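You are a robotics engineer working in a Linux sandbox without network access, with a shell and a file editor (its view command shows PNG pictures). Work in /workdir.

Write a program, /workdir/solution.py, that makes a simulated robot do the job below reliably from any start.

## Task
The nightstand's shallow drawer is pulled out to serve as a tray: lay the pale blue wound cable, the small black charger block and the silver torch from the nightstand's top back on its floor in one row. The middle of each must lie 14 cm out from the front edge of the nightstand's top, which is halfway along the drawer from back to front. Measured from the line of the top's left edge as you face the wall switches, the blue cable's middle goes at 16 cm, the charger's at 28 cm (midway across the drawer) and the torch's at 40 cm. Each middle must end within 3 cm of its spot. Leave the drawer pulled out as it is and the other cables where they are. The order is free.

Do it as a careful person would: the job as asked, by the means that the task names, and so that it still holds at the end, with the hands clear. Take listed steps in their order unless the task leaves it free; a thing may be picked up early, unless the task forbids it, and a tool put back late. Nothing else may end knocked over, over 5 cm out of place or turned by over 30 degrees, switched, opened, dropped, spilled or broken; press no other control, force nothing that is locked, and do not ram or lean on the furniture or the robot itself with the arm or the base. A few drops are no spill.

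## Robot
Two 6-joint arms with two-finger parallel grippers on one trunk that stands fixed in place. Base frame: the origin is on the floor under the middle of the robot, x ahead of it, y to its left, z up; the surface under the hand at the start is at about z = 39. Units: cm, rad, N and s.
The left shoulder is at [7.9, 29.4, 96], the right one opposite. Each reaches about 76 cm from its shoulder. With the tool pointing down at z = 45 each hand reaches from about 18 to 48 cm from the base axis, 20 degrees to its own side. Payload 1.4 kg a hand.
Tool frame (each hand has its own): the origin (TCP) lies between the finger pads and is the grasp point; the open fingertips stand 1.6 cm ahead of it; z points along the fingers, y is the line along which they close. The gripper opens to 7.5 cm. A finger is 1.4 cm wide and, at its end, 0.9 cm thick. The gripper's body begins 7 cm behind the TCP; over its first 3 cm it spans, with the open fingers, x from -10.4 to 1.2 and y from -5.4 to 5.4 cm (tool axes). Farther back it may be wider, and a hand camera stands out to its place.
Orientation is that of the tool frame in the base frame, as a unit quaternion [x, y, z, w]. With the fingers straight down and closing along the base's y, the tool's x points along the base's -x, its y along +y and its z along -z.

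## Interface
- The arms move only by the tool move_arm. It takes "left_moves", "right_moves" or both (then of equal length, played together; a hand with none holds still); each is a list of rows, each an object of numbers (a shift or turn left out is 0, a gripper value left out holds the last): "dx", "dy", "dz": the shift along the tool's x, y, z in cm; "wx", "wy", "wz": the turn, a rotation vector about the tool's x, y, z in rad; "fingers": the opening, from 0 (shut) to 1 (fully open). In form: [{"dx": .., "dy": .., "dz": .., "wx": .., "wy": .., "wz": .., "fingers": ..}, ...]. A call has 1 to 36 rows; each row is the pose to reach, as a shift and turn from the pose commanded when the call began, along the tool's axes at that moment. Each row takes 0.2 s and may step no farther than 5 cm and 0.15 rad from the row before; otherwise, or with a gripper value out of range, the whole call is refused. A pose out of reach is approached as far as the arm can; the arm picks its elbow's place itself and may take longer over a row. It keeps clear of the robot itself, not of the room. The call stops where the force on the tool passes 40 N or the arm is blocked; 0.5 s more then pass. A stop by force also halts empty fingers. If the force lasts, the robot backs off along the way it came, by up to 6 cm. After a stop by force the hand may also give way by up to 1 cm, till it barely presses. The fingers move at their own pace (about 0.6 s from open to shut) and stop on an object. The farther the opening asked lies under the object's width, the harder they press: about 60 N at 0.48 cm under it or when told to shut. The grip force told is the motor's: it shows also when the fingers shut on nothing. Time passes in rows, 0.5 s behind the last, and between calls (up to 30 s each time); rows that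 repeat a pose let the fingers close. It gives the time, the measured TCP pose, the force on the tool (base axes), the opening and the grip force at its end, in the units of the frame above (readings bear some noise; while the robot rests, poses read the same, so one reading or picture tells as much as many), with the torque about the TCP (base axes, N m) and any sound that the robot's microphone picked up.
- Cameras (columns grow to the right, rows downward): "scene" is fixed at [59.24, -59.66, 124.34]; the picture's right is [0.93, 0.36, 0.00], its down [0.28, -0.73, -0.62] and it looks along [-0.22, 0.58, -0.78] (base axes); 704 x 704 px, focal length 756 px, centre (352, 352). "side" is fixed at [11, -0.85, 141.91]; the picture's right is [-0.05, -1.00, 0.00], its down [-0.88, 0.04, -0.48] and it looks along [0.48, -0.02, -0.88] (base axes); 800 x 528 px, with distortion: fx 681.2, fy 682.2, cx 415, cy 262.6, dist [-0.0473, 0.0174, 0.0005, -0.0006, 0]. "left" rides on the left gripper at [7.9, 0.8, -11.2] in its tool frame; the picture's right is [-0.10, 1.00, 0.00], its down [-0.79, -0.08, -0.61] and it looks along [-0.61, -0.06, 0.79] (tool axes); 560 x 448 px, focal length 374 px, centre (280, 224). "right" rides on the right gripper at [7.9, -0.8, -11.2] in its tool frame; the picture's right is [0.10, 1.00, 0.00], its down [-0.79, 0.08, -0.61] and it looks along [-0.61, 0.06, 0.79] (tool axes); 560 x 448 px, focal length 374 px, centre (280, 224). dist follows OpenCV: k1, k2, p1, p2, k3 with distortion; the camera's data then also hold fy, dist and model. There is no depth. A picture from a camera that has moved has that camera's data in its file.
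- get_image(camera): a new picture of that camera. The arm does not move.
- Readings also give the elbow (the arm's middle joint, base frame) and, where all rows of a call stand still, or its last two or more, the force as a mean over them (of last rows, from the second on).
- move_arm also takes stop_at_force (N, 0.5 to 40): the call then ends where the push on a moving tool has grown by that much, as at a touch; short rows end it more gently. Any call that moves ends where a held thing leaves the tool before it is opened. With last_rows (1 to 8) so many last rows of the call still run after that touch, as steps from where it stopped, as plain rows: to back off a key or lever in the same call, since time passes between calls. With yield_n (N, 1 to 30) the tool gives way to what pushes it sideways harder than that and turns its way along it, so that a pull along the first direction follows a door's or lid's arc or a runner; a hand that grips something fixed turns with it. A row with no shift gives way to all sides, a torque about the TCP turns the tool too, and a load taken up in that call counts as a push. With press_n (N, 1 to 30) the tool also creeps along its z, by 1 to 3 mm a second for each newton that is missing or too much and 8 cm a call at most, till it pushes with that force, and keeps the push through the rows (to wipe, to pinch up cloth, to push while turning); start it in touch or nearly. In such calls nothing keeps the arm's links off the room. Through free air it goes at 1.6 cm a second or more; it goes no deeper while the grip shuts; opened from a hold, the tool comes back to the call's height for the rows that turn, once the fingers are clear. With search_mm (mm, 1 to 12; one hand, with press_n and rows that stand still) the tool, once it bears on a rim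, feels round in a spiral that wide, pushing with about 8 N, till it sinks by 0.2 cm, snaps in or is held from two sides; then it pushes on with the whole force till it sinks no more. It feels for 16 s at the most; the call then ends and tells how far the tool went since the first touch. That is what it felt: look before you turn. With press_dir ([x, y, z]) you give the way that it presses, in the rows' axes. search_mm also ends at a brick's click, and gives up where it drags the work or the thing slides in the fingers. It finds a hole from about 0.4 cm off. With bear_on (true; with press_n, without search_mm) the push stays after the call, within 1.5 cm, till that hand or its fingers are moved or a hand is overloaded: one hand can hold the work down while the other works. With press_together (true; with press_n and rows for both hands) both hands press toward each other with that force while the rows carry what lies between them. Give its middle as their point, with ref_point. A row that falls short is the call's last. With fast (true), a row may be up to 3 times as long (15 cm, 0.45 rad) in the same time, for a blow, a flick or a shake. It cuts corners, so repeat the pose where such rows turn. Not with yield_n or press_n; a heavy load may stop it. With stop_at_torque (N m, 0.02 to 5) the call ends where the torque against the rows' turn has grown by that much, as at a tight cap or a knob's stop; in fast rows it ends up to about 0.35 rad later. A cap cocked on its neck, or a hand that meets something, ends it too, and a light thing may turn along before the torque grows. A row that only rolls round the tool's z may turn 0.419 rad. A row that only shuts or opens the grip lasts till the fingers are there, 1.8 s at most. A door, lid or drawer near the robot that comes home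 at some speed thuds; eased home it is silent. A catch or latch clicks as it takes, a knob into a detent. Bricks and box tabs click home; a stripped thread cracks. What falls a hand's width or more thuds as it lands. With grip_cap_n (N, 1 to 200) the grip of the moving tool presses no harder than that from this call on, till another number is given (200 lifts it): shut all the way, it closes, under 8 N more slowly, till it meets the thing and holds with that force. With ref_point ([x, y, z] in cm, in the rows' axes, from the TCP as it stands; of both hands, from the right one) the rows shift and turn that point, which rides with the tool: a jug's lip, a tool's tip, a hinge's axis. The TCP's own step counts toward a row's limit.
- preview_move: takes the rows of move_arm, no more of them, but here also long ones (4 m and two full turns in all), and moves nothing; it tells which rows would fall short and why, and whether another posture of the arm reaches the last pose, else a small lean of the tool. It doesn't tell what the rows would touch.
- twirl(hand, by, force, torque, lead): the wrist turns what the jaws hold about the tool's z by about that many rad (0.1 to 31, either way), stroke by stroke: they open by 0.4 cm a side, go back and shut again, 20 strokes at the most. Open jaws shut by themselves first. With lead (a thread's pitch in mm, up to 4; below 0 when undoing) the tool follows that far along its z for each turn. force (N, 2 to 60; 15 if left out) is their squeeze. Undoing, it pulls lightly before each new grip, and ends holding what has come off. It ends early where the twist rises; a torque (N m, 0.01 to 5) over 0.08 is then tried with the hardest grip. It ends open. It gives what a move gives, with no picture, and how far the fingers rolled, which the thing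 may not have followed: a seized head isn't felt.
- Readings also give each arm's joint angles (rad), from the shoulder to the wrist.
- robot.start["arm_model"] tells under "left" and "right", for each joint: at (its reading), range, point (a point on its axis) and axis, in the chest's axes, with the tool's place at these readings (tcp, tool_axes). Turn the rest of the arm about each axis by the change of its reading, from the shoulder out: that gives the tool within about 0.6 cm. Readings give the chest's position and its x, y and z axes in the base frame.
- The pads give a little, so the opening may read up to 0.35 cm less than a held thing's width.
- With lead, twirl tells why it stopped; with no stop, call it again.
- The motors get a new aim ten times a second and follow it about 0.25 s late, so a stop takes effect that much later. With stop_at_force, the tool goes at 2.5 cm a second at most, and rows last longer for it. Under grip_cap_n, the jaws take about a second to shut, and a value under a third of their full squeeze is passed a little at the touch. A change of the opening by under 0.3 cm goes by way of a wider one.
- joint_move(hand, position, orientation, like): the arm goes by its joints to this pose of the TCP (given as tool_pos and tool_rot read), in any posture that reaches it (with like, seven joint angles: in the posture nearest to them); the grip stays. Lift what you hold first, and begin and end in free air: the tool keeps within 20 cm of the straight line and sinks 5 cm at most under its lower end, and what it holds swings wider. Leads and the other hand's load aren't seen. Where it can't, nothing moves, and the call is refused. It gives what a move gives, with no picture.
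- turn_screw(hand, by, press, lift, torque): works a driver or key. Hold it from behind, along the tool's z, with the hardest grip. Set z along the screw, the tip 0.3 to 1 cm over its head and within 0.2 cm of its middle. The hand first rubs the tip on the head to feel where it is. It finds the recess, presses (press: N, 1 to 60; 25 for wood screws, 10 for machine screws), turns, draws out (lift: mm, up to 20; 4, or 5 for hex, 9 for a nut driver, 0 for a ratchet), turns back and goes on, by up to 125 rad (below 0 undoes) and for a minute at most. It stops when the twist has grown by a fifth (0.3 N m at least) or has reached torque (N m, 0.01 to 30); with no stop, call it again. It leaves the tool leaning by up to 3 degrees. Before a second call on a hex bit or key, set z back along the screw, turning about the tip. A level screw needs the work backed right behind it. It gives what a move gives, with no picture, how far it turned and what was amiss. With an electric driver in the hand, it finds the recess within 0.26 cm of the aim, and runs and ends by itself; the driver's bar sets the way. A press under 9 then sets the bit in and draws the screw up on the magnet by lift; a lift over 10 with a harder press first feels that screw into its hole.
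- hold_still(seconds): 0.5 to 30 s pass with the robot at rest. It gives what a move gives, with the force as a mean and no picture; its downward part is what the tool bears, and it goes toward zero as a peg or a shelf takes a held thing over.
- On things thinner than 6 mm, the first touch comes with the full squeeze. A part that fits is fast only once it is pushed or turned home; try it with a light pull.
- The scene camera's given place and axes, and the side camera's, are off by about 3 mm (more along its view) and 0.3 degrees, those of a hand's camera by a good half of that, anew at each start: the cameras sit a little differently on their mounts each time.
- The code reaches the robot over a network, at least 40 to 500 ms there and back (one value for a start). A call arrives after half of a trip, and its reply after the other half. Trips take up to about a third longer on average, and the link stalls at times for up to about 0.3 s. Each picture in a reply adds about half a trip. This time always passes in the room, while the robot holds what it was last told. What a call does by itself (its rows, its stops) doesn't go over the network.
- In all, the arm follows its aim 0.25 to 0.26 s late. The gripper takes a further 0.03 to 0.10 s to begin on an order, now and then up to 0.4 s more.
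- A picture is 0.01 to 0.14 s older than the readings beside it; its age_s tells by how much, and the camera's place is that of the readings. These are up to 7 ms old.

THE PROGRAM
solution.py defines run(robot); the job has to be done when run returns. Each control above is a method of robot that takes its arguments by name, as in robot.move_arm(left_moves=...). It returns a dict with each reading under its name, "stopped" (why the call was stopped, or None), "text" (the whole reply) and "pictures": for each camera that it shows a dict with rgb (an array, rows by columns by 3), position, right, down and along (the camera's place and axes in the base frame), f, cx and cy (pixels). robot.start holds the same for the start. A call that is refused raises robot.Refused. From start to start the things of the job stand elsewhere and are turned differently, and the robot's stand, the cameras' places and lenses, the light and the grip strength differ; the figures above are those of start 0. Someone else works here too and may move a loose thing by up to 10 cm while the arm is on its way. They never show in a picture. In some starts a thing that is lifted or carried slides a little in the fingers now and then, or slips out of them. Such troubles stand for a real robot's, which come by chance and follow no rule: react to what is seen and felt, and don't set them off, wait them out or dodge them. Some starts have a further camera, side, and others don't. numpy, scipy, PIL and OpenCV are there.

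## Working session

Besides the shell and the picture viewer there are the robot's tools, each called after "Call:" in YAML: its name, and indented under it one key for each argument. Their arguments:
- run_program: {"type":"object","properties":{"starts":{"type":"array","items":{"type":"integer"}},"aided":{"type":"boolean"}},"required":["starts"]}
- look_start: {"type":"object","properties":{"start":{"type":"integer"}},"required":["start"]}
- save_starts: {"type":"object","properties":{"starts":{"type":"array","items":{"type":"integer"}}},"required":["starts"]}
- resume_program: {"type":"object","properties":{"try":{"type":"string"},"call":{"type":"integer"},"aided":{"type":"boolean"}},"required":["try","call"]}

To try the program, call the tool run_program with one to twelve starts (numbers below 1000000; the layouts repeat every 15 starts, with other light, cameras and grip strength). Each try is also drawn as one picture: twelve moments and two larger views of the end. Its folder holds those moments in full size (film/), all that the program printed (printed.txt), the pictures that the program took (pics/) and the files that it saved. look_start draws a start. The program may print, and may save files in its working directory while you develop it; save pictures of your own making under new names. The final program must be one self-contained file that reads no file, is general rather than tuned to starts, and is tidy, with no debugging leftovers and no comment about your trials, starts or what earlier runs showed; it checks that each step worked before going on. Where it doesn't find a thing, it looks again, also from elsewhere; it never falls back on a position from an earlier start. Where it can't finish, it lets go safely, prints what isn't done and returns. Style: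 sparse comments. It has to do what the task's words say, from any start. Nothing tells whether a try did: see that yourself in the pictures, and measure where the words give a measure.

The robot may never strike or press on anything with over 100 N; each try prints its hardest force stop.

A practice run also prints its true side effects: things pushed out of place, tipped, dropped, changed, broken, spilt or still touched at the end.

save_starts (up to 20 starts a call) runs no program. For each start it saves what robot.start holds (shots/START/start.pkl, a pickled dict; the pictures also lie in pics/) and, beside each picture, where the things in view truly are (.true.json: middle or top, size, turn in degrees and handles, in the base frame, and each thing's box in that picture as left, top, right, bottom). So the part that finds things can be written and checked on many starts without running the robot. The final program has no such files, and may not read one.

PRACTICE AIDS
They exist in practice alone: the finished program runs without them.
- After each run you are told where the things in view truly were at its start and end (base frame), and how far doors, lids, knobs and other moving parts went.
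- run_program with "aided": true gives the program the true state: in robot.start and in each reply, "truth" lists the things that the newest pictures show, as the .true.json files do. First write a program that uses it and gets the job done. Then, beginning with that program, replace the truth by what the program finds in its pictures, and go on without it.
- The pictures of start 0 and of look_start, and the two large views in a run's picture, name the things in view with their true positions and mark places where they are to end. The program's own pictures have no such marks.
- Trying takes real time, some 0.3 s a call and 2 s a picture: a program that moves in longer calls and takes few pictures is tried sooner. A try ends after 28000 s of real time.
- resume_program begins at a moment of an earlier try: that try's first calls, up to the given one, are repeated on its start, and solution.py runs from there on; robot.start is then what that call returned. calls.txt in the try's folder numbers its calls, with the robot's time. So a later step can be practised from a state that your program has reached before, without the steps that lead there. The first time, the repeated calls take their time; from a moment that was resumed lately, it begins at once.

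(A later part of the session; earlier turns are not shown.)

Call:
run_program:
  starts: [90000,90001,90002,90003,90004,90005,90006,90007,90008,90009,90010,90011]

```text
start 90000: the program ran to its end; ended at 353 s after 199 calls; force stops 0; side effects: none; picture: runs/054_start90000/film.png
truly, at the start (base frame, cm): charger middle [51.7, 2.0, 53.1], turned -90.0 degrees; nightstand drawer top [33.0, -4.9, 39.0], turned -90.0 degrees; torch middle [64.0, -24.7, 54.2], turned 0.0 degrees; wound cable middle [53.5, 9.7, 52.9], turned -86.0 degrees; wound cable middle [55.4, -12.1, 53.4], turned -139.0 degrees; small plug middle [56.8, -4.6, 52.3], turned 123.0 degrees; wide plug middle [68.3, -18.2, 52.4], turned -171.0 degrees; wound cable middle [41.8, -22.9, 40.1], turned -90.0 degrees; nightstand drawer middle [35.0, -4.9, 41.9], slid to 30.0 (shut 0.0, open 30.0); telephone line middle [61.9, -52.9, 54.4]; charging cable middle [75.0, -2.0, 52.3]
truly, at the end (base frame, cm): charger middle [32.9, -3.9, 40.1], turned -159.0 degrees; nightstand drawer top [33.0, -4.9, 39.0], turned -90.0 degrees; torch middle [32.7, -16.4, 41.2], turned 28.0 degrees; wound cable middle [32.8, 7.4, 39.9], turned -71.0 degrees; handset cord middle [7.2, -68.3, 55.9]; star key middle [27.3, -68.4, 58.5], slid to -0.0 (shut 0.0, open 0.2); zero key middle [27.3, -70.6, 58.5], slid to -0.0 (shut 0.0, open 0.2); hash key middle [27.3, -72.8, 58.5], slid to -0.0 (shut 0.0, open 0.2); handset middle [31.4, -62.7, 60.6], turned -90.0 degrees; seven key middle [29.7, -68.4, 58.5], slid to -0.0 (shut 0.0, open 0.2); eight key middle [29.7, -70.6, 58.5], slid to -0.0 (shut 0.0, open 0.2); nine key middle [29.7, -72.8, 58.5], slid to -0.0 (shut 0.0, open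 0.2); four key middle [32.1, -68.4, 58.5], slid to -0.0 (shut 0.0, open 0.2); five key middle [32.1, -70.6, 58.5], slid to -0.0 (shut 0.0, open 0.2); telephone middle [31.5, -67.5, 57.1], turned -90.0 degrees; six key middle [32.1, -72.8, 58.5], slid to -0.0 (shut 0.0, open 0.2)
truly, parts that move: nightstand drawer slides from 0 (shut) to 300 (open) mm: 300 at the start, 300 to 300 on the way, 300 at the end; star key slides from 0 (shut) to 2 (open) mm: -0 at the start, -0 to -0 on the way, -0 at the end; zero key slides from 0 (shut) to 2 (open) mm: -0 at the start, -0 to -0 on the way, -0 at the end; hash key slides from 0 (shut) to 2 (open) mm: -0 at the start, -0 to -0 on the way, -0 at the end; seven key slides from 0 (shut) to 2 (open) mm: -0 at the start, -0 to -0 on the way, -0 at the end; eight key slides from 0 (shut) to 2 (open) mm: -0 at the start, -0 to -0 on the way, -0 at the end; nine key slides from 0 (shut) to 2 (open) mm: -0 at the start, -0 to -0 on the way, -0 at the end; four key slides from 0 (shut) to 2 (open) mm: -0 at the start, -0 to -0 on the way, -0 at the end
The left arm was stopped: stopped in row 4 (left hand): the held thing left the tool; the commanded pose is now the measured one
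The fingers got no firm hold of the cable.
Done: the torch lies 0.4 cm from its spot.
Done: the cable lies 0.1 cm from its spot.
Done: the charger lies 1.1 cm from its spot.

start 90001: the program ran to its end; ended at 319 s after 170 calls; force stops 0; side effects: none; picture: runs/054_start90001/film.png
truly, at the start (base frame, cm): charger middle [51.7, 7.0, 53.1], turned -90.0 degrees; nightstand drawer top [33.0, 0.0, 39.0], turned -90.0 degrees; torch middle [63.4, -23.1, 54.2], turned 0.0 degrees; wound cable middle [50.1, 16.4, 52.9], turned 13.0 degrees; small plug middle [56.8, 0.4, 52.3], turned 123.0 degrees; wound cable middle [55.4, -7.1, 53.4], turned -139.0 degrees; nightstand drawer middle [35.0, 0.0, 41.9], slid to 30.0 (shut 0.0, open 30.0); wound cable middle [41.8, -17.9, 40.1], turned -90.0 degrees; wide plug middle [68.3, -13.2, 52.4], turned -171.0 degrees; charging cable middle [75.0, 2.9, 52.3]
truly, at the end (base frame, cm): charger middle [33.5, 0.8, 40.1], turned -131.0 degrees; nightstand drawer top [33.0, 0.0, 39.0], turned -90.0 degrees; torch middle [33.0, -11.1, 41.2], turned 20.0 degrees; wound cable middle [33.7, 12.9, 39.9], turned 9.0 degrees; handset cord middle [7.2, -63.3, 55.9]; star key middle [27.3, -63.4, 58.5], slid to -0.0 (shut 0.0, open 0.2); zero key middle [27.3, -65.6, 58.5], slid to -0.0 (shut 0.0, open 0.2); hash key middle [27.3, -67.8, 58.5], slid to -0.0 (shut 0.0, open 0.2); seven key middle [29.7, -63.4, 58.5], slid to -0.0 (shut 0.0, open 0.2); eight key middle [29.7, -65.6, 58.5], slid to -0.0 (shut 0.0, open 0.2); handset middle [31.4, -57.7, 60.6], turned -90.0 degrees; nine key middle [29.7, -67.8, 58.5], slid to -0.0 (shut 0.0, open 0.2); four key middle [32.1, -63.4, 58.5], slid to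 -0.0 (shut 0.0, open 0.2); five key middle [32.1, -65.6, 58.5], slid to -0.0 (shut 0.0, open 0.2); six key middle [32.1, -67.8, 58.5], slid to -0.0 (shut 0.0, open 0.2); telephone middle [31.5, -62.5, 57.1], turned -90.0 degrees
truly, parts that move: nightstand drawer slides from 0 (shut) to 300 (open) mm: 300 at the start, 300 to 300 on the way, 300 at the end; star key slides from 0 (shut) to 2 (open) mm: -0 at the start, -0 to -0 on the way, -0 at the end; zero key slides from 0 (shut) to 2 (open) mm: -0 at the start, -0 to -0 on the way, -0 at the end; hash key slides from 0 (shut) to 2 (open) mm: -0 at the start, -0 to -0 on the way, -0 at the end; seven key slides from 0 (shut) to 2 (open) mm: -0 at the start, -0 to -0 on the way, -0 at the end; eight key slides from 0 (shut) to 2 (open) mm: -0 at the start, -0 to -0 on the way, -0 at the end; nine key slides from 0 (shut) to 2 (open) mm: -0 at the start, -0 to -0 on the way, -0 at the end; four key slides from 0 (shut) to 2 (open) mm: -0 at the start, -0 to -0 on the way, -0 at the end
Done: the torch lies 0.9 cm from its spot.
Done: the cable lies 1.1 cm from its spot.
Done: the charger lies 1.3 cm from its spot.

start 90002: the program ran to its end; ended at 316 s after 171 calls; force stops 0; side effects: none; picture: runs/054_start90002/film.png
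truly, at the start (base frame, cm): charger middle [51.7, 12.0, 53.1], turned -90.0 degrees; nightstand drawer top [33.0, 5.0, 39.0], turned -90.0 degrees; torch middle [65.5, -19.4, 54.2], turned 0.0 degrees; wound cable middle [52.8, 21.5, 52.9], turned -135.0 degrees; wound cable middle [55.4, -2.1, 53.4], turned -139.0 degrees; wide plug middle [68.3, -8.2, 52.4], turned -171.0 degrees; small plug middle [56.8, 5.4, 52.3], turned 123.0 degrees; wound cable middle [41.8, -12.9, 40.1], turned -90.0 degrees; telephone line middle [61.9, -42.9, 54.4]; handset middle [31.4, -52.7, 60.6], turned -90.0 degrees; nightstand drawer middle [35.0, 5.0, 41.9], slid to 30.0 (shut 0.0, open 30.0); nightstand drawer ring middle [15.8, 5.0, 43.5], turned to 0.0 degrees (shut 0.0, open 100.0); one key middle [34.5, -58.4, 58.5], slid to -0.0 (shut 0.0, open 0.2); four key middle [32.1, -58.4, 58.5], slid to -0.0 (shut 0.0, open 0.2); telephone middle [31.5, -57.5, 57.1], turned -90.0 degrees
truly, at the end (base frame, cm): charger middle [32.6, 5.2, 40.1], turned -128.0 degrees; nightstand drawer top [33.0, 5.0, 39.0], turned -90.0 degrees; torch middle [34.0, -6.6, 41.2], turned 30.0 degrees; wound cable middle [33.1, 17.0, 39.9], turned -144.0 degrees; handset cord middle [7.2, -58.3, 55.9]; zero key middle [27.3, -60.6, 58.5], slid to -0.0 (shut 0.0, open 0.2); hash key middle [27.3, -62.8, 58.5], slid to -0.0 (shut 0.0, open 0.2); star key middle [27.3, -58.4, 58.5], slid to -0.0 (shut 0.0, open 0.2); eight key middle [29.7, -60.6, 58.5], slid to -0.0 (shut 0.0, open 0.2); nine key middle [29.7, -62.8, 58.5], slid to -0.0 (shut 0.0, open 0.2); seven key middle [29.7, -58.4, 58.5], slid to -0.0 (shut 0.0, open 0.2); handset middle [31.4, -52.7, 60.6], turned -90.0 degrees; five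 key middle [32.1, -60.6, 58.5], slid to -0.0 (shut 0.0, open 0.2); six key middle [32.1, -62.8, 58.5], slid to -0.0 (shut 0.0, open 0.2); four key middle [32.1, -58.4, 58.5], slid to -0.0 (shut 0.0, open 0.2); telephone middle [31.5, -57.5, 57.1], turned -90.0 degrees
truly, parts that move: nightstand drawer slides from 0 (shut) to 300 (open) mm: 300 at the start, 300 to 300 on the way, 300 at the end; nightstand drawer ring turns from 0 (shut) to 100 (open) degrees: 0 at the start, 0 to 0 on the way, 0 at the end; one key slides from 0 (shut) to 2 (open) mm: -0 at the start, -0 to -0 on the way, -0 at the end; four key slides from 0 (shut) to 2 (open) mm: -0 at the start, -0 to -0 on the way, -0 at the end; zero key slides from 0 (shut) to 2 (open) mm: -0 at the start, -0 to -0 on the way, -0 at the end; hash key slides from 0 (shut) to 2 (open) mm: -0 at the start, -0 to -0 on the way, -0 at the end; star key slides from 0 (shut) to 2 (open) mm: -0 at the start, -0 to -0 on the way, -0 at the end; eight key slides from 0 (shut) to 2 (open) mm: -0 at the start, -0 to -0 on the way, -0 at the end
Done: the torch lies 1.1 cm from its spot.
Done: the cable lies 0.1 cm from its spot.
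Done: the charger lies 0.5 cm from its spot.

start 90003: the program ran to its end; ended at 307 s after 172 calls; force stops 0; side effects: none; picture: runs/054_start90003/film.png
truly, at the start (base frame, cm): charger middle [51.7, 7.0, 53.1], turned -90.0 degrees; nightstand drawer top [33.0, 0.0, 39.0], turned -90.0 degrees; torch middle [69.7, -25.2, 54.2], turned 0.0 degrees; wound cable middle [50.9, 16.3, 52.9], turned 28.0 degrees; wound cable middle [55.4, -7.1, 53.4], turned -139.0 degrees; small plug middle [56.8, 0.4, 52.3], turned 123.0 degrees; nightstand drawer middle [35.0, 0.0, 41.9], slid to 30.0 (shut 0.0, open 30.0); wound cable middle [41.8, -17.9, 40.1], turned -90.0 degrees; wide plug middle [68.3, -13.2, 52.4], turned -171.0 degrees; nightstand drawer ring middle [15.8, 0.0, 43.5], turned to 0.0 degrees (shut 0.0, open 100.0)
truly, at the end (base frame, cm): charger middle [32.9, 0.1, 40.1], turned -134.0 degrees; nightstand drawer top [33.0, 0.0, 39.0], turned -90.0 degrees; torch middle [33.3, -10.9, 41.2], turned 19.0 degrees; wound cable middle [33.0, 12.0, 39.9], turned 5.0 degrees; handset cord middle [7.2, -63.3, 55.9]; star key middle [27.3, -63.4, 58.5], slid to -0.0 (shut 0.0, open 0.2); zero key middle [27.3, -65.6, 58.5], slid to -0.0 (shut 0.0, open 0.2); hash key middle [27.3, -67.8, 58.5], slid to -0.0 (shut 0.0, open 0.2); seven key middle [29.7, -63.4, 58.5], slid to -0.0 (shut 0.0, open 0.2); handset middle [31.4, -57.7, 60.6], turned -90.0 degrees; eight key middle [29.7, -65.6, 58.5], slid to -0.0 (shut 0.0, open 0.2); nine key middle [29.7, -67.8, 58.5], slid to -0.0 (shut 0.0, open 0.2); four key middle [32.1, -63.4, 58.5], slid to -0.0 (shut 0.0, open 0.2); five key middle [32.1, -65.6, 58.5], slid to -0.0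 (shut 0.0, open 0.2); six key middle [32.1, -67.8, 58.5], slid to -0.0 (shut 0.0, open 0.2); telephone middle [31.5, -62.5, 57.1], turned -90.0 degrees
truly, parts that move: nightstand drawer slides from 0 (shut) to 300 (open) mm: 300 at the start, 299.9 to 300 on the way, 300 at the end; nightstand drawer ring turns from 0 (shut) to 100 (open) degrees: 0 at the start, 0 to 0 on the way, 0 at the end; star key slides from 0 (shut) to 2 (open) mm: -0 at the start, -0 to -0 on the way, -0 at the end; zero key slides from 0 (shut) to 2 (open) mm: -0 at the start, -0 to -0 on the way, -0 at the end; hash key slides from 0 (shut) to 2 (open) mm: -0 at the start, -0 to -0 on the way, -0 at the end; seven key slides from 0 (shut) to 2 (open) mm: -0 at the start, -0 to -0 on the way, -0 at the end; eight key slides from 0 (shut) to 2 (open) mm: -0 at the start, -0 to -0 on the way, -0 at the end; nine key slides from 0 (shut) to 2 (open) mm: -0 at the start, -0 to -0 on the way, -0 at the end
Done: the torch lies 1.0 cm from its spot.
Done: the cable lies 0.3 cm from its spot.
Done: the charger lies 0.5 cm from its spot.

start 90004: the program ran to its end; ended at 322 s after 222 calls; force stops 0; side effects: none; picture: runs/054_start90004/film.png
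truly, at the start (base frame, cm): charger middle [56.7, 7.0, 53.1], turned -90.0 degrees; nightstand drawer top [38.0, 0.0, 39.0], turned -90.0 degrees; torch middle [65.3, -18.3, 54.2], turned 0.0 degrees; wound cable middle [58.0, 19.9, 52.9], turned 103.0 degrees; wound cable middle [60.4, -7.1, 53.4], turned -139.0 degrees; small plug middle [61.8, 0.3, 52.3], turned 123.0 degrees; nightstand drawer middle [40.0, 0.0, 41.9], slid to 30.0 (shut 0.0, open 30.0); wound cable middle [46.8, -17.9, 40.1], turned -90.0 degrees; wide plug middle [73.3, -13.2, 52.4], turned -171.0 degrees
truly, at the end (base frame, cm): charger middle [37.9, 0.3, 40.1], turned -143.0 degrees; nightstand drawer top [38.0, 0.0, 39.0], turned -90.0 degrees; torch middle [38.6, -11.2, 41.2], turned 29.0 degrees; wound cable middle [37.9, 13.1, 39.9], turned 127.0 degrees; handset cord middle [12.2, -63.3, 55.9]; star key middle [32.3, -63.4, 58.5], slid to -0.0 (shut 0.0, open 0.2); zero key middle [32.3, -65.6, 58.5], slid to -0.0 (shut 0.0, open 0.2); hash key middle [32.3, -67.8, 58.5], slid to -0.0 (shut 0.0, open 0.2); seven key middle [34.7, -63.4, 58.5], slid to -0.0 (shut 0.0, open 0.2); handset middle [36.4, -57.7, 60.6], turned -90.0 degrees; eight key middle [34.7, -65.6, 58.5], slid to -0.0 (shut 0.0, open 0.2); nine key middle [34.7, -67.8, 58.5], slid to -0.0 (shut 0.0, open 0.2); four key middle [37.1, -63.4, 58.5], slid to -0.0 (shut 0.0, open 0.2); five key middle [37.1, -65.6, 58.5], slid to -0.0 (shut 0.0, open 0.2); six key middle [37.1, -67.8, 58.5], slid to -0.0 (shut 0.0, open 0.2); telephone middle [36.5, -62.5, 57.1], turned -90.0 degrees
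truly, parts that move: nightstand drawer slides from 0 (shut) to 300 (open) mm: 300 at the start, 299.8 to 300 on the way, 299.9 at the end; star key slides from 0 (shut) to 2 (open) mm: -0 at the start, -0 to -0 on the way, -0 at the end; zero key slides from 0 (shut) to 2 (open) mm: -0 at the start, -0 to -0 on the way, -0 at the end; hash key slides from 0 (shut) to 2 (open) mm: -0 at the start, -0 to -0 on the way, -0 at the end; seven key slides from 0 (shut) to 2 (open) mm: -0 at the start, -0 to -0 on the way, -0 at the end; eight key slides from 0 (shut) to 2 (open) mm: -0 at the start, -0 to -0 on the way, -0 at the end; nine key slides from 0 (shut) to 2 (open) mm: -0 at the start, -0 to -0 on the way, -0 at the end; four key slides from 0 (shut) to 2 (open) mm: -0 at the start, -0 to -0 on the way, -0 at the end
The cable does not lie as the survey showed.
Done: the torch lies 1.0 cm from its spot.
Done: the cable lies 1.0 cm from its spot.
Done: the charger lies 0.7 cm from its spot.

start 90005: the program ran to its end; ended at 389 s after 223 calls; force stops 0; side effects: none; picture: runs/054_start90005/film.png
truly, at the start (base frame, cm): charger middle [51.7, 12.0, 53.1], turned -90.0 degrees; nightstand drawer top [33.0, 5.1, 39.0], turned -90.0 degrees; torch middle [65.4, -19.4, 54.2], turned 0.0 degrees; wound cable middle [53.7, 20.6, 52.9], turned -78.0 degrees; wound cable middle [55.4, -2.1, 53.4], turned -139.0 degrees; small plug middle [56.8, 5.4, 52.3], turned 123.0 degrees; wound cable middle [41.8, -12.9, 40.1], turned -90.0 degrees; nightstand drawer middle [35.0, 5.1, 41.9], slid to 30.0 (shut 0.0, open 30.0); wide plug middle [68.3, -8.2, 52.4], turned -171.0 degrees
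truly, at the end (base frame, cm): charger middle [33.0, 6.3, 40.1], turned -128.0 degrees; nightstand drawer top [33.0, 5.1, 39.0], turned -90.0 degrees; torch middle [33.7, -7.1, 41.2], turned 33.0 degrees; wound cable middle [33.4, 17.2, 39.9], turned -62.0 degrees; handset cord middle [7.2, -58.3, 55.9]; handset middle [31.4, -52.7, 60.6], turned -90.0 degrees; telephone middle [31.5, -57.5, 57.1], turned -90.0 degrees
truly, parts that move: nightstand drawer slides from 0 (shut) to 300 (open) mm: 300 at the start, 300 to 300 on the way, 300 at the end; night light switch turns from -4 (shut) to 4 (open) degrees: -4.5 at the start, -4.5 to -4.5 on the way, -4.5 at the end; window bed lamp switch turns from -4 (shut) to 4 (open) degrees: -4.5 at the start, -4.5 to -4.5 on the way, -4.5 at the end; wall bed lamp switch turns from -4 (shut) to 4 (open) degrees: -4.5 at the start, -4.5 to -4.5 on the way, -4.5 at the end; room light switch turns from -4 (shut) to 4 (open) degrees: 4.5 at the start, 4.5 to 4.5 on the way, 4.5 at the end
The torch does not lie as the survey showed.
Done: the torch lies 0.8 cm from its spot.
Done: the cable lies 0.4 cm from its spot.
Done: the charger lies 1.5 cm from its spot.

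start 90006: the program ran to its end; ended at 317 s after 166 calls; force stops 0; side effects: none; picture: runs/054_start90006/film.png
truly, at the start (base frame, cm): charger middle [56.7, 2.0, 53.1], turned -90.0 degrees; nightstand drawer top [38.0, -5.0, 39.0], turned -90.0 degrees; torch middle [67.4, -30.6, 54.2], turned 0.0 degrees; wound cable middle [58.7, 12.4, 52.9], turned 166.0 degrees; wound cable middle [60.4, -12.1, 53.4], turned -139.0 degrees; small plug middle [61.8, -4.7, 52.3], turned 123.0 degrees; wound cable middle [46.8, -22.9, 40.1], turned -90.0 degrees; nightstand drawer middle [40.0, -5.0, 41.9], slid to 30.0 (shut 0.0, open 30.0); wide plug middle [73.3, -18.2, 52.4], turned -171.0 degrees
truly, at the end (base frame, cm): charger middle [38.2, -4.6, 40.1], turned -142.0 degrees; nightstand drawer top [38.0, -5.0, 39.0], turned -90.0 degrees; torch middle [37.4, -16.2, 41.2], turned 31.0 degrees; wound cable middle [38.3, 7.8, 39.9], turned -122.0 degrees; handset cord middle [12.2, -68.3, 55.9]; star key middle [32.3, -68.4, 58.5], slid to -0.0 (shut 0.0, open 0.2); zero key middle [32.3, -70.6, 58.5], slid to -0.0 (shut 0.0, open 0.2); hash key middle [32.3, -72.8, 58.5], slid to -0.0 (shut 0.0, open 0.2); handset middle [36.4, -62.7, 60.6], turned -90.0 degrees; seven key middle [34.7, -68.4, 58.5], slid to -0.0 (shut 0.0, open 0.2); eight key middle [34.7, -70.6, 58.5], slid to -0.0 (shut 0.0, open 0.2); nine key middle [34.7, -72.8, 58.5], slid to -0.0 (shut 0.0, open 0.2)
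truly, parts that move: nightstand drawer slides from 0 (shut) to 300 (open) mm: 300 at the start, 300 to 300 on the way, 300 at the end; star key slides from 0 (shut) to 2 (open) mm: -0 at the start, -0 to -0 on the way, -0 at the end; zero key slides from 0 (shut) to 2 (open) mm: -0 at the start, -0 to -0 on the way, -0 at the end; hash key slides from 0 (shut) to 2 (open) mm: -0 at the start, -0 to -0 on the way, -0 at the end; seven key slides from 0 (shut) to 2 (open) mm: -0 at the start, -0 to -0 on the way, -0 at the end; eight key slides from 0 (shut) to 2 (open) mm: -0 at the start, -0 to -0 on the way, -0 at the end; nine key slides from 0 (shut) to 2 (open) mm: -0 at the start, -0 to -0 on the way, -0 at the end; one key slides from 0 (shut) to 2 (open) mm: -0 at the start, -0 to -0 on the way, -0 at the end
Done: the torch lies 0.8 cm from its spot.
Done: the cable lies 0.6 cm from its spot.
Done: the charger lies 0.5 cm from its spot.

start 90007: the program ran to its end; ended at 343 s after 200 calls; force stops 0; side effects: none; picture: runs/054_start90007/film.png
truly, at the start (base frame, cm): charger middle [56.7, 7.0, 53.1], turned -90.0 degrees; nightstand drawer top [38.0, 0.0, 39.0], turned -90.0 degrees; torch middle [66.8, -22.0, 54.2], turned 0.0 degrees; wound cable middle [58.0, 15.1, 52.9], turned 128.0 degrees; wound cable middle [60.4, -7.1, 53.4], turned -139.0 degrees; small plug middle [61.8, 0.3, 52.3], turned 123.0 degrees; nightstand drawer middle [40.0, 0.0, 41.9], slid to 30.0 (shut 0.0, open 30.0); wound cable middle [46.8, -17.9, 40.1], turned -90.0 degrees; wide plug middle [73.3, -13.2, 52.4], turned -171.0 degrees
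truly, at the end (base frame, cm): charger middle [38.4, 0.6, 40.1], turned -151.0 degrees; nightstand drawer top [38.0, 0.0, 39.0], turned -90.0 degrees; torch middle [39.1, -11.4, 41.2], turned 28.0 degrees; wound cable middle [38.2, 12.6, 39.9], turned -131.0 degrees; handset cord middle [12.2, -63.3, 55.9]
truly, parts that move: nightstand drawer slides from 0 (shut) to 300 (open) mm: 300 at the start, 300 to 300 on the way, 300 at the end; night light switch turns from -4 (shut) to 4 (open) degrees: -4.5 at the start, -4.5 to -4.5 on the way, -4.5 at the end; window bed lamp switch turns from -4 (shut) to 4 (open) degrees: -4.5 at the start, -4.5 to -4.5 on the way, -4.5 at the end; wall bed lamp switch turns from -4 (shut) to 4 (open) degrees: -4.5 at the start, -4.5 to -4.5 on the way, -4.5 at the end; please clean switch turns from -4 (shut) to 4 (open) degrees: -4.5 at the start, -4.5 to -4.5 on the way, -4.5 at the end; hall light switch turns from -4 (shut) to 4 (open) degrees: 4.5 at the start, 4.5 to 4.5 on the way, 4.5 at the end; do not disturb switch turns from -4 (shut) to 4 (open) degrees: -4.5 at the start, -4.5 to -4.5 on the way, -4.5 at the end; room light switch turns from -4 (shut) to 4 (open) degrees: 4.5 at the start, 4.5 to 4.5 on the way, 4.5 at the end
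The left arm was stopped: stopped in row 4 (left hand): the held thing left the tool; the commanded pose is now the measured one
The fingers got no firm hold of the cable.
Done: the torch lies 1.0 cm from its spot.
Done: the cable lies 0.6 cm from its spot.
Done: the charger lies 0.8 cm from its spot.

start 90008: the program ran to its end; ended at 517 s after 337 calls; force stops 0; side effects: hank was dropped, not set down; picture: runs/054_start90008/film.png
truly, at the start (base frame, cm): charger middle [51.7, 12.0, 53.1], turned -90.0 degrees; nightstand drawer top [33.0, 5.1, 39.0], turned -90.0 degrees; torch middle [64.1, -16.0, 54.2], turned 0.0 degrees; wound cable middle [53.4, 22.2, 52.9], turned 125.0 degrees; small plug middle [56.8, 5.4, 52.3], turned 123.0 degrees; nightstand drawer middle [35.0, 5.1, 41.9], slid to 30.0 (shut 0.0, open 30.0); wound cable middle [55.4, -2.1, 53.4], turned -139.0 degrees; wide plug middle [68.3, -8.2, 52.4], turned -171.0 degrees
truly, at the end (base frame, cm): charger middle [33.3, 4.3, 40.1], turned -132.0 degrees; nightstand drawer top [33.0, 5.1, 39.0], turned -90.0 degrees; torch middle [33.1, -6.7, 41.2], turned 39.0 degrees; wound cable middle [32.3, 17.6, 39.9], turned -154.0 degrees; handset cord middle [7.2, -58.3, 55.9]; hash key middle [27.3, -62.8, 58.5], slid to -0.0 (shut 0.0, open 0.2); zero key middle [27.3, -60.6, 58.5], slid to -0.0 (shut 0.0, open 0.2); star key middle [27.3, -58.4, 58.5], slid to -0.0 (shut 0.0, open 0.2); nine key middle [29.7, -62.8, 58.5], slid to -0.0 (shut 0.0, open 0.2); eight key middle [29.7, -60.6, 58.5], slid to -0.0 (shut 0.0, open 0.2); seven key middle [29.7, -58.4, 58.5], slid to -0.0 (shut 0.0, open 0.2); handset middle [31.4, -52.7, 60.6], turned -90.0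 degrees; six key middle [32.1, -62.8, 58.5], slid to -0.0 (shut 0.0, open 0.2); five key middle [32.1, -60.6, 58.5], slid to -0.0 (shut 0.0, open 0.2); four key middle [32.1, -58.4, 58.5], slid to -0.0 (shut 0.0, open 0.2); telephone middle [31.5, -57.5, 57.1], turned -90.0 degrees
truly, parts that move: nightstand drawer slides from 0 (shut) to 300 (open) mm: 300 at the start, 299.8 to 300 on the way, 299.8 at the end; hash key slides from 0 (shut) to 2 (open) mm: -0 at the start, -0 to -0 on the way, -0 at the end; zero key slides from 0 (shut) to 2 (open) mm: -0 at the start, -0 to -0 on the way, -0 at the end; star key slides from 0 (shut) to 2 (open) mm: -0 at the start, -0 to -0 on the way, -0 at the end; nine key slides from 0 (shut) to 2 (open) mm: -0 at the start, -0 to -0 on the way, -0 at the end; eight key slides from 0 (shut) to 2 (open) mm: -0 at the start, -0 to -0 on the way, -0 at the end; seven key slides from 0 (shut) to 2 (open) mm: -0 at the start, -0 to -0 on the way, -0 at the end; six key slides from 0 (shut) to 2 (open) mm: -0 at the start, -0 to -0 on the way, -0 at the end
The left arm was stopped: stopped in row 12 (left hand): the held thing left the tool; the commanded pose is now the measured one
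The cable does not lie as the survey showed.
The fingers got no firm hold of the cable.
The left arm was stopped: stopped in row 4 (left hand): the held thing left the tool; the commanded pose is now the measured one
The left arm was stopped: stopped in row 4 (left hand): the held thing left the tool; the commanded pose is now the measured one
The way is blocked: the cable goes back.
The left arm was stopped: stopped in row 2 (left hand): the held thing left the tool; the commanded pose is now the measured one
Done: the torch lies 0.5 cm from its spot.
Done: the cable lies 1.1 cm from its spot.
Done: the charger lies 0.5 cm from its spot.

start 90009: the program ran to its end; ended at 380 s after 215 calls; force stops 0; side effects: none; picture: runs/054_start90009/film.png
truly, at the start (base frame, cm): charger middle [56.7, 12.0, 53.1], turned -90.0 degrees; nightstand drawer top [38.0, 5.1, 39.0], turned -90.0 degrees; torch middle [62.3, -11.5, 54.2], turned 0.0 degrees; wound cable middle [58.7, 20.9, 52.9], turned 130.0 degrees; small plug middle [61.8, 5.4, 52.3], turned 123.0 degrees; wound cable middle [60.4, -2.1, 53.4], turned -139.0 degrees; nightstand drawer middle [40.0, 5.1, 41.9], slid to 30.0 (shut 0.0, open 30.0); wound cable middle [46.8, -12.9, 40.1], turned -90.0 degrees
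truly, at the end (base frame, cm): charger middle [38.6, 5.0, 40.1], turned -140.0 degrees; nightstand drawer top [38.0, 5.1, 39.0], turned -90.0 degrees; torch middle [38.8, -6.1, 41.2], turned 30.0 degrees; wound cable middle [38.2, 16.9, 39.9], turned -128.0 degrees; handset cord middle [12.2, -58.3, 55.9]
truly, parts that move: nightstand drawer slides from 0 (shut) to 300 (open) mm: 300 at the start, 299.9 to 300 on the way, 300 at the end; night light switch turns from -4 (shut) to 4 (open) degrees: -4.5 at the start, -4.5 to -4.5 on the way, -4.5 at the end; window bed lamp switch turns from -4 (shut) to 4 (open) degrees: -4.5 at the start, -4.5 to -4.5 on the way, -4.5 at the end; wall bed lamp switch turns from -4 (shut) to 4 (open) degrees: -4.5 at the start, -4.5 to -4.5 on the way, -4.5 at the end; room light switch turns from -4 (shut) to 4 (open) degrees: 4.5 at the start, 4.5 to 4.5 on the way, 4.5 at the end; please clean switch turns from -4 (shut) to 4 (open) degrees: -4.5 at the start, -4.5 to -4.5 on the way, -4.5 at the end; hall light switch turns from -4 (shut) to 4 (open) degrees: 4.5 at the start, 4.5 to 4.5 on the way, 4.5 at the end; do not disturb switch turns from -4 (shut) to 4 (open) degrees: -4.5 at the start, -4.5 to -4.5 on the way, -4.5 at the end
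Done: the torch lies 1.5 cm from its spot.
Done: the cable lies 0.3 cm from its spot.
Done: the charger lies 0.6 cm from its spot.

start 90010: the program ran to its end; ended at 392 s after 225 calls; force stops 0; side effects: none; picture: runs/054_start90010/film.png
truly, at the start (base frame, cm): charger middle [56.7, 7.0, 53.1], turned -90.0 degrees; nightstand drawer top [38.0, 0.0, 39.0], turned -90.0 degrees; torch middle [69.7, -26.1, 54.2], turned 0.0 degrees; wound cable middle [57.4, 19.6, 52.9], turned -10.0 degrees; wound cable middle [60.4, -7.1, 53.4], turned -139.0 degrees; nightstand drawer middle [40.0, 0.0, 41.9], slid to 30.0 (shut 0.0, open 30.0); small plug middle [61.8, 0.3, 52.3], turned 123.0 degrees; wound cable middle [46.8, -17.9, 40.1], turned -90.0 degrees; handset middle [36.4, -57.7, 60.6], turned -90.0 degrees
truly, at the end (base frame, cm): charger middle [37.9, -0.5, 40.1], turned -141.0 degrees; nightstand drawer top [38.0, 0.0, 39.0], turned -90.0 degrees; torch middle [38.7, -11.8, 41.2], turned 35.0 degrees; wound cable middle [37.2, 11.4, 39.9], turned -52.0 degrees; handset cord middle [12.2, -63.3, 55.9]; star key middle [32.3, -63.4, 58.5], slid to -0.0 (shut 0.0, open 0.2); zero key middle [32.3, -65.6, 58.5], slid to -0.0 (shut 0.0, open 0.2); hash key middle [32.3, -67.8, 58.5], slid to -0.0 (shut 0.0, open 0.2); seven key middle [34.7, -63.4, 58.5], slid to -0.0 (shut 0.0, open 0.2); eight key middle [34.7, -65.6, 58.5], slid to -0.0 (shut 0.0, open 0.2); handset middle [36.4, -57.7, 60.6], turned -90.0 degrees; nine key middle [34.7, -67.8, 58.5], slid to -0.0 (shut 0.0, open 0.2); four key middle [37.1, -63.4, 58.5], slid to -0.0 (shut 0.0, open 0.2); five key middle [37.1, -65.6, 58.5], slid to -0.0 (shut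 0.0, open 0.2); six key middle [37.1, -67.8, 58.5], slid to -0.0 (shut 0.0, open 0.2)
truly, parts that move: nightstand drawer slides from 0 (shut) to 300 (open) mm: 300 at the start, 300 to 300 on the way, 300 at the end; star key slides from 0 (shut) to 2 (open) mm: -0 at the start, -0 to -0 on the way, -0 at the end; zero key slides from 0 (shut) to 2 (open) mm: -0 at the start, -0 to -0 on the way, -0 at the end; hash key slides from 0 (shut) to 2 (open) mm: -0 at the start, -0 to -0 on the way, -0 at the end; seven key slides from 0 (shut) to 2 (open) mm: -0 at the start, -0 to -0 on the way, -0 at the end; eight key slides from 0 (shut) to 2 (open) mm: -0 at the start, -0 to -0 on the way, -0 at the end; nine key slides from 0 (shut) to 2 (open) mm: -0 at the start, -0 to -0 on the way, -0 at the end; four key slides from 0 (shut) to 2 (open) mm: -0 at the start, -0 to -0 on the way, -0 at the end
The torch does not lie as the survey showed.
Done: the torch lies 1.0 cm from its spot.
Done: the cable lies 0.8 cm from its spot.
Done: the charger lies 0.3 cm from its spot.

start 90011: the program ran to its end; ended at 437 s after 247 calls; force stops 0; side effects: none; picture: runs/054_start90011/film.png
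truly, at the start (base frame, cm): charger middle [51.7, 2.0, 53.1], turned -90.0 degrees; nightstand drawer top [33.0, -5.0, 39.0], turned -90.0 degrees; torch middle [61.7, -29.4, 54.2], turned 0.0 degrees; wound cable middle [53.2, 10.8, 52.9], turned -121.0 degrees; wound cable middle [55.4, -12.1, 53.4], turned -139.0 degrees; small plug middle [56.8, -4.6, 52.3], turned 123.0 degrees; wide plug middle [68.3, -18.2, 52.4], turned -171.0 degrees; nightstand drawer middle [35.0, -5.0, 41.9], slid to 30.0 (shut 0.0, open 30.0); wound cable middle [41.8, -22.9, 40.1], turned -90.0 degrees
truly, at the end (base frame, cm): charger middle [33.2, -4.7, 40.1], turned -164.0 degrees; nightstand drawer top [33.0, -5.0, 39.0], turned -90.0 degrees; torch middle [32.6, -16.3, 41.2], turned 26.0 degrees; wound cable middle [33.8, 8.6, 39.9], turned 41.0 degrees; handset cord middle [7.2, -68.3, 55.9]; star key middle [27.3, -68.4, 58.5], slid to -0.0 (shut 0.0, open 0.2); handset middle [31.4, -62.7, 60.6], turned -90.0 degrees; zero key middle [27.3, -70.6, 58.5], slid to -0.0 (shut 0.0, open 0.2); hash key middle [27.3, -72.8, 58.5], slid to -0.0 (shut 0.0, open 0.2); seven key middle [29.7, -68.4, 58.5], slid to -0.0 (shut 0.0, open 0.2); eight key middle [29.7, -70.6, 58.5], slid to -0.0 (shut 0.0, open 0.2); nine key middle [29.7, -72.8, 58.5], slid to -0.0 (shut 0.0, open 0.2); four key middle [32.1, -68.4, 58.5], slid to -0.0 (shut 0.0, open 0.2); telephone middle [31.5, -67.5, 57.1], turned -90.0 degrees; five key middle [32.1, -70.6, 58.5], slid to -0.0 (shut 0.0, open 0.2); six key middle [32.1, -72.8, 58.5], slid to -0.0 (shut 0.0, open 0.2)
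truly, parts that move: nightstand drawer slides from 0 (shut) to 300 (open) mm: 300 at the start, 299.9 to 300 on the way, 300 at the end; star key slides from 0 (shut) to 2 (open) mm: -0 at the start, -0 to -0 on the way, -0 at the end; zero key slides from 0 (shut) to 2 (open) mm: -0 at the start, -0 to -0 on the way, -0 at the end; hash key slides from 0 (shut) to 2 (open) mm: -0 at the start, -0 to -0 on the way, -0 at the end; seven key slides from 0 (shut) to 2 (open) mm: -0 at the start, -0 to -0 on the way, -0 at the end; eight key slides from 0 (shut) to 2 (open) mm: -0 at the start, -0 to -0 on the way, -0 at the end; nine key slides from 0 (shut) to 2 (open) mm: -0 at the start, -0 to -0 on the way, -0 at the end; four key slides from 0 (shut) to 2 (open) mm: -0 at the start, -0 to -0 on the way, -0 at the end
The left arm was stopped: stopped in row 4 (left hand): the held thing left the tool; the commanded pose is now the measured one
The fingers got no firm hold of the cable.
The cable does not lie as the survey showed.
The cable does not lie as the survey showed.
Done: the torch lies 0.7 cm from its spot.
Done: the cable lies 1.4 cm from its spot.
Done: the charger lies 0.5 cm from its spot.
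```

```bash
cd /workdir; md5sum solution.py; wc -l solution.py dev/p*.py; ls runs | tail -15; cat runs/054_start90008/printed.txt; cat runs/054_start90008/calls.txt | cut -c1-200
```

```text
0f562aeff216d7bd2344fbe8c74e1e17  solution.py
  1014 solution.py
   424 dev/p1_head.py
   282 dev/p2_see.py
   143 dev/p3_arm.py
   165 dev/p4_job.py
    15 dev/pil.py
  2043 total
053_start50020
053_start50022
053_start50024
054_start90000
054_start90001
054_start90002
054_start90003
054_start90004
054_start90005
054_start90006
054_start90007
054_start90008
054_start90009
054_start90010
054_start90011
The left arm was stopped: stopped in row 12 (left hand): the held thing left the tool; the commanded pose is now the measured one
The cable does not lie as the survey showed.
The fingers got no firm hold of the cable.
The left arm was stopped: stopped in row 4 (left hand): the held thing left the tool; the commanded pose is now the measured one
The left arm was stopped: stopped in row 4 (left hand): the held thing left the tool; the commanded pose is now the measured one
The way is blocked: the cable goes back.
The left arm was stopped: stopped in row 2 (left hand): the held thing left the tool; the commanded pose is now the measured one
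Done: the torch lies 0.5 cm from its spot.
Done: the cable lies 1.1 cm from its spot.
Done: the charger lies 0.5 cm from its spot.
1 1.7 s move_arm
2 3.8 s joint_move
3 5.5 s move_arm
4 7.6 s joint_move
5 7.8 s get_image
6 8.0 s get_image
7 19.8 s joint_move
8 22.8 s move_arm
9 23.8 s move_arm
10 23.9 s get_image
11 25.3 s move_arm
12 26.7 s move_arm
13 26.8 s get_image
14 28.0 s move_arm
15 29.0 s move_arm
16 30.1 s move_arm
17 31.1 s move_arm
18 32.1 s move_arm
19 33.1 s move_arm
20 34.1 s move_arm
21 35.1 s move_arm
22 36.1 s move_arm
23 37.2 s move_arm
24 38.2 s move_arm
25 39.2 s move_arm
26 40.2 s move_arm
27 41.2 s move_arm
28 44.2 s move_arm
29 45.6 s move_arm
30 47.0 s move_arm
31 48.1 s move_arm
32 53.1 s move_arm
33 56.5 s move_arm
34 57.5 s move_arm
35 58.6 s move_arm
36 59.6 s move_arm
37 60.6 s move_arm
38 61.6 s move_arm
39 62.6 s move_arm
40 63.6 s move_arm
41 64.6 s move_arm
42 66.8 s move_arm
43 67.9 s move_arm
44 70.5 s move_arm
45 73.9 s move_arm
46 76.1 s joint_move
47 76.2 s get_image
48 76.4 s get_image
49 84.9 s joint_move
50 87.7 s move_arm
51 90.1 s move_arm
52 90.2 s get_image
53 91.5 s move_arm
54 92.9 s move_arm
55 93.0 s get_image
56 94.2 s move_arm
57 95.2 s move_arm
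58 96.2 s move_arm
59 97.3 s move_arm
60 98.3 s move_arm
61 99.3 s move_arm
62 100.3 s move_arm
63 101.3 s move_arm
64 102.3 s move_arm
65 103.3 s move_arm
66 104.3 s move_arm
67 107.0 s move_arm
68 108.4 s move_arm
69 109.4 s move_arm
70 111.0 s move_arm
71 112.1 s move_arm
72 113.1 s move_arm
73 114.1 s move_arm
74 115.1 s move_arm
75 116.1 s move_arm
76 117.2 s move_arm
77 118.2 s move_arm
78 119.2 s move_arm
79 120.2 s move_arm
80 121.2 s move_arm
81 122.4 s move_arm
82 124.6 s move_arm
83 125.6 s move_arm
84 128.2 s move_arm
85 130.8 s move_arm
86 133.0 s joint_move
87 133.1 s get_image
88 133.3 s get_image
89 140.0 s joint_move
90 142.8 s move_arm
91 143.8 s move_arm
92 143.9 s get_image
93 145.1 s move_arm
94 146.5 s move_arm
95 146.7 s get_image
96 147.8 s move_arm
97 148.9 s move_arm
98 149.9 s move_arm
99 150.9 s move_arm
100 151.9 s move_arm
101 153.0 s move_arm
102 154.0 s move_arm
103 155.0 s move_arm
104 156.1 s move_arm
105 157.1 s move_arm
106 158.1 s move_arm
107 159.1 s move_arm
108 160.1 s move_arm
109 164.1 s move_arm
110 165.9 s move_arm
111 167.3 s move_arm
112 170.2 s move_arm
113 171.8 s hold_still
114 174.0 s move_arm
115 175.1 s move_arm
116 177.3 s move_arm
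117 179.5 s joint_move
118 179.6 s get_image
119 179.8 s get_image
120 186.2 s joint_move
121 188.8 s move_arm
122 189.8 s move_arm
123 189.9 s get_image
124 191.1 s move_arm
125 192.5 s move_arm
126 192.6 s get_image
127 194.0 s move_arm
128 195.0 s move_arm
129 196.1 s move_arm
130 197.1 s move_arm
131 198.1 s move_arm
132 199.1 s move_arm
133 200.2 s move_arm
134 201.2 s move_arm
135 202.2 s move_arm
136 203.2 s move_arm
137 204.3 s move_arm
138 205.3 s move_arm
139 206.3 s move_arm
140 209.1 s move_arm
141 210.6 s move_arm
142 212.1 s move_arm
143 215.3 s move_arm
144 218.7 s move_arm
145 219.8 s move_arm
146 220.8 s move_arm
147 221.8 s move_arm
148 222.8 s move_arm
149 223.9 s move_arm
150 224.9 s move_arm
151 225.9 s move_arm
152 227.0 s move_arm
153 228.0 s move_arm
154 229.0 s move_arm
155 231.2 s move_arm
156 232.3 s move_arm
157 234.9 s move_arm
158 237.7 s move_arm
159 239.8 s joint_move
160 239.9 s get_image
161 240.1 s get_image
162 246.1 s joint_move
163 249.4 s move_arm
164 251.8 s move_arm
165 251.9 s get_image
166 253.1 s move_arm
167 255.1 s move_arm
168 258.3 s move_arm
169 260.5 s joint_move
170 260.6 s get_image
171 260.8 s get_image
172 266.5 s joint_move
173 269.8 s move_arm
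174 272.2 s move_arm
175 272.3 s get_image
176 274.0 s move_arm
177 275.4 s move_arm
178 275.5 s get_image
179 276.7 s move_arm
180 277.8 s move_arm
181 278.8 s move_arm
182 279.8 s move_arm
183 280.8 s move_arm
184 281.8 s move_arm
185 282.9 s move_arm
186 283.9 s move_arm
187 284.9 s move_arm
188 290.5 s move_arm
189 292.7 s move_arm
190 293.8 s move_arm
191 296.4 s move_arm
192 299.6 s move_arm
193 301.8 s joint_move
194 301.9 s get_image
195 302.3 s get_image
196 304.5 s joint_move
197 306.4 s move_arm
198 306.5 s get_image
199 308.8 s move_arm
200 308.9 s get_image
201 311.0 s move_arm
202 313.2 s joint_move
203 315.4 s joint_move
204 317.2 s move_arm
205 317.3 s get_image
206 319.6 s move_arm
207 319.7 s get_image
208 321.8 s move_arm
209 324.0 s joint_move
210 335.3 s joint_move
211 338.6 s move_arm
212 341.0 s move_arm
213 341.1 s get_image
214 342.4 s move_arm
215 344.1 s move_arm
216 344.2 s get_image
217 345.4 s move_arm
218 346.4 s move_arm
219 347.4 s move_arm
220 348.4 s move_arm
221 349.4 s move_arm
222 350.5 s move_arm
223 351.5 s move_arm
224 352.5 s move_arm
225 353.5 s move_arm
226 354.5 s move_arm
227 355.5 s move_arm
228 356.6 s move_arm
229 357.6 s move_arm
230 358.6 s move_arm
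231 362.3 s move_arm
232 363.9 s hold_still
233 365.3 s move_arm
234 366.7 s move_arm
235 368.1 s move_arm
236 369.7 s hold_still
237 370.7 s move_arm
238 371.7 s move_arm
239 372.7 s move_arm
240 373.8 s move_arm
241 374.8 s move_arm
242 375.8 s move_arm
243 376.8 s move_arm
244 377.8 s move_arm
245 378.8 s move_arm
246 379.9 s move_arm
247 380.9 s move_arm
248 381.9 s move_arm
249 382.9 s move_arm
250 383.9 s move_arm
251 384.9 s move_arm
252 386.0 s move_arm
253 387.0 s move_arm
254 389.2 s move_arm
255 390.2 s move_arm
256 393.1 s move_arm
257 396.2 s move_arm
258 398.4 s joint_move
259 398.5 s get_image
260 398.8 s get_image
261 404.9 s joint_move
262 408.5 s move_arm
263 410.9 s move_arm
264 411.1 s get_image
265 412.2 s move_arm
266 413.7 s move_arm
267 413.8 s get_image
268 415.0 s move_arm
269 416.1 s move_arm
270 417.1 s move_arm
271 418.1 s move_arm
272 419.1 s move_arm
273 420.2 s move_arm
274 421.2 s move_arm
275 422.2 s move_arm
276 423.3 s move_arm
277 424.3 s move_arm
278 425.3 s move_arm
279 426.3 s move_arm
280 427.4 s move_arm
281 428.4 s move_arm
282 432.6 s move_arm
283 434.2 s move_arm
284 436.4 s move_arm
285 437.7 s move_arm
286 438.9 s move_arm
287 440.5 s hold_still
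288 442.7 s move_arm
289 443.7 s move_arm
290 445.9 s move_arm
291 450.0 s move_arm
292 452.1 s joint_move
293 452.2 s get_image
294 452.5 s get_image
295 458.2 s joint_move
296 462.8 s move_arm
297 465.2 s move_arm
298 465.3 s get_image
299 466.5 s move_arm
300 467.9 s move_arm
301 468.0 s get_image
302 469.2 s move_arm
303 470.3 s move_arm
304 471.3 s move_arm
305 472.3 s move_arm
306 473.3 s move_arm
307 474.3 s move_arm
308 475.3 s move_arm
309 476.4 s move_arm
310 477.4 s move_arm
311 478.4 s move_arm
312 479.4 s move_arm
313 480.4 s move_arm
314 485.5 s move_arm
315 486.9 s move_arm
316 488.9 s move_arm
317 492.0 s move_arm
318 493.0 s move_arm
319 494.0 s move_arm
320 495.1 s move_arm
321 496.1 s move_arm
322 497.1 s move_arm
323 498.2 s move_arm
324 499.2 s move_arm
325 500.2 s move_arm
326 501.2 s move_arm
327 502.2 s move_arm
328 503.8 s move_arm
329 504.8 s move_arm
330 505.8 s move_arm
331 508.0 s move_arm
332 509.0 s move_arm
333 511.7 s move_arm
334 514.4 s move_arm
335 516.6 s joint_move
336 516.7 s get_image
337 516.9 s get_image
```

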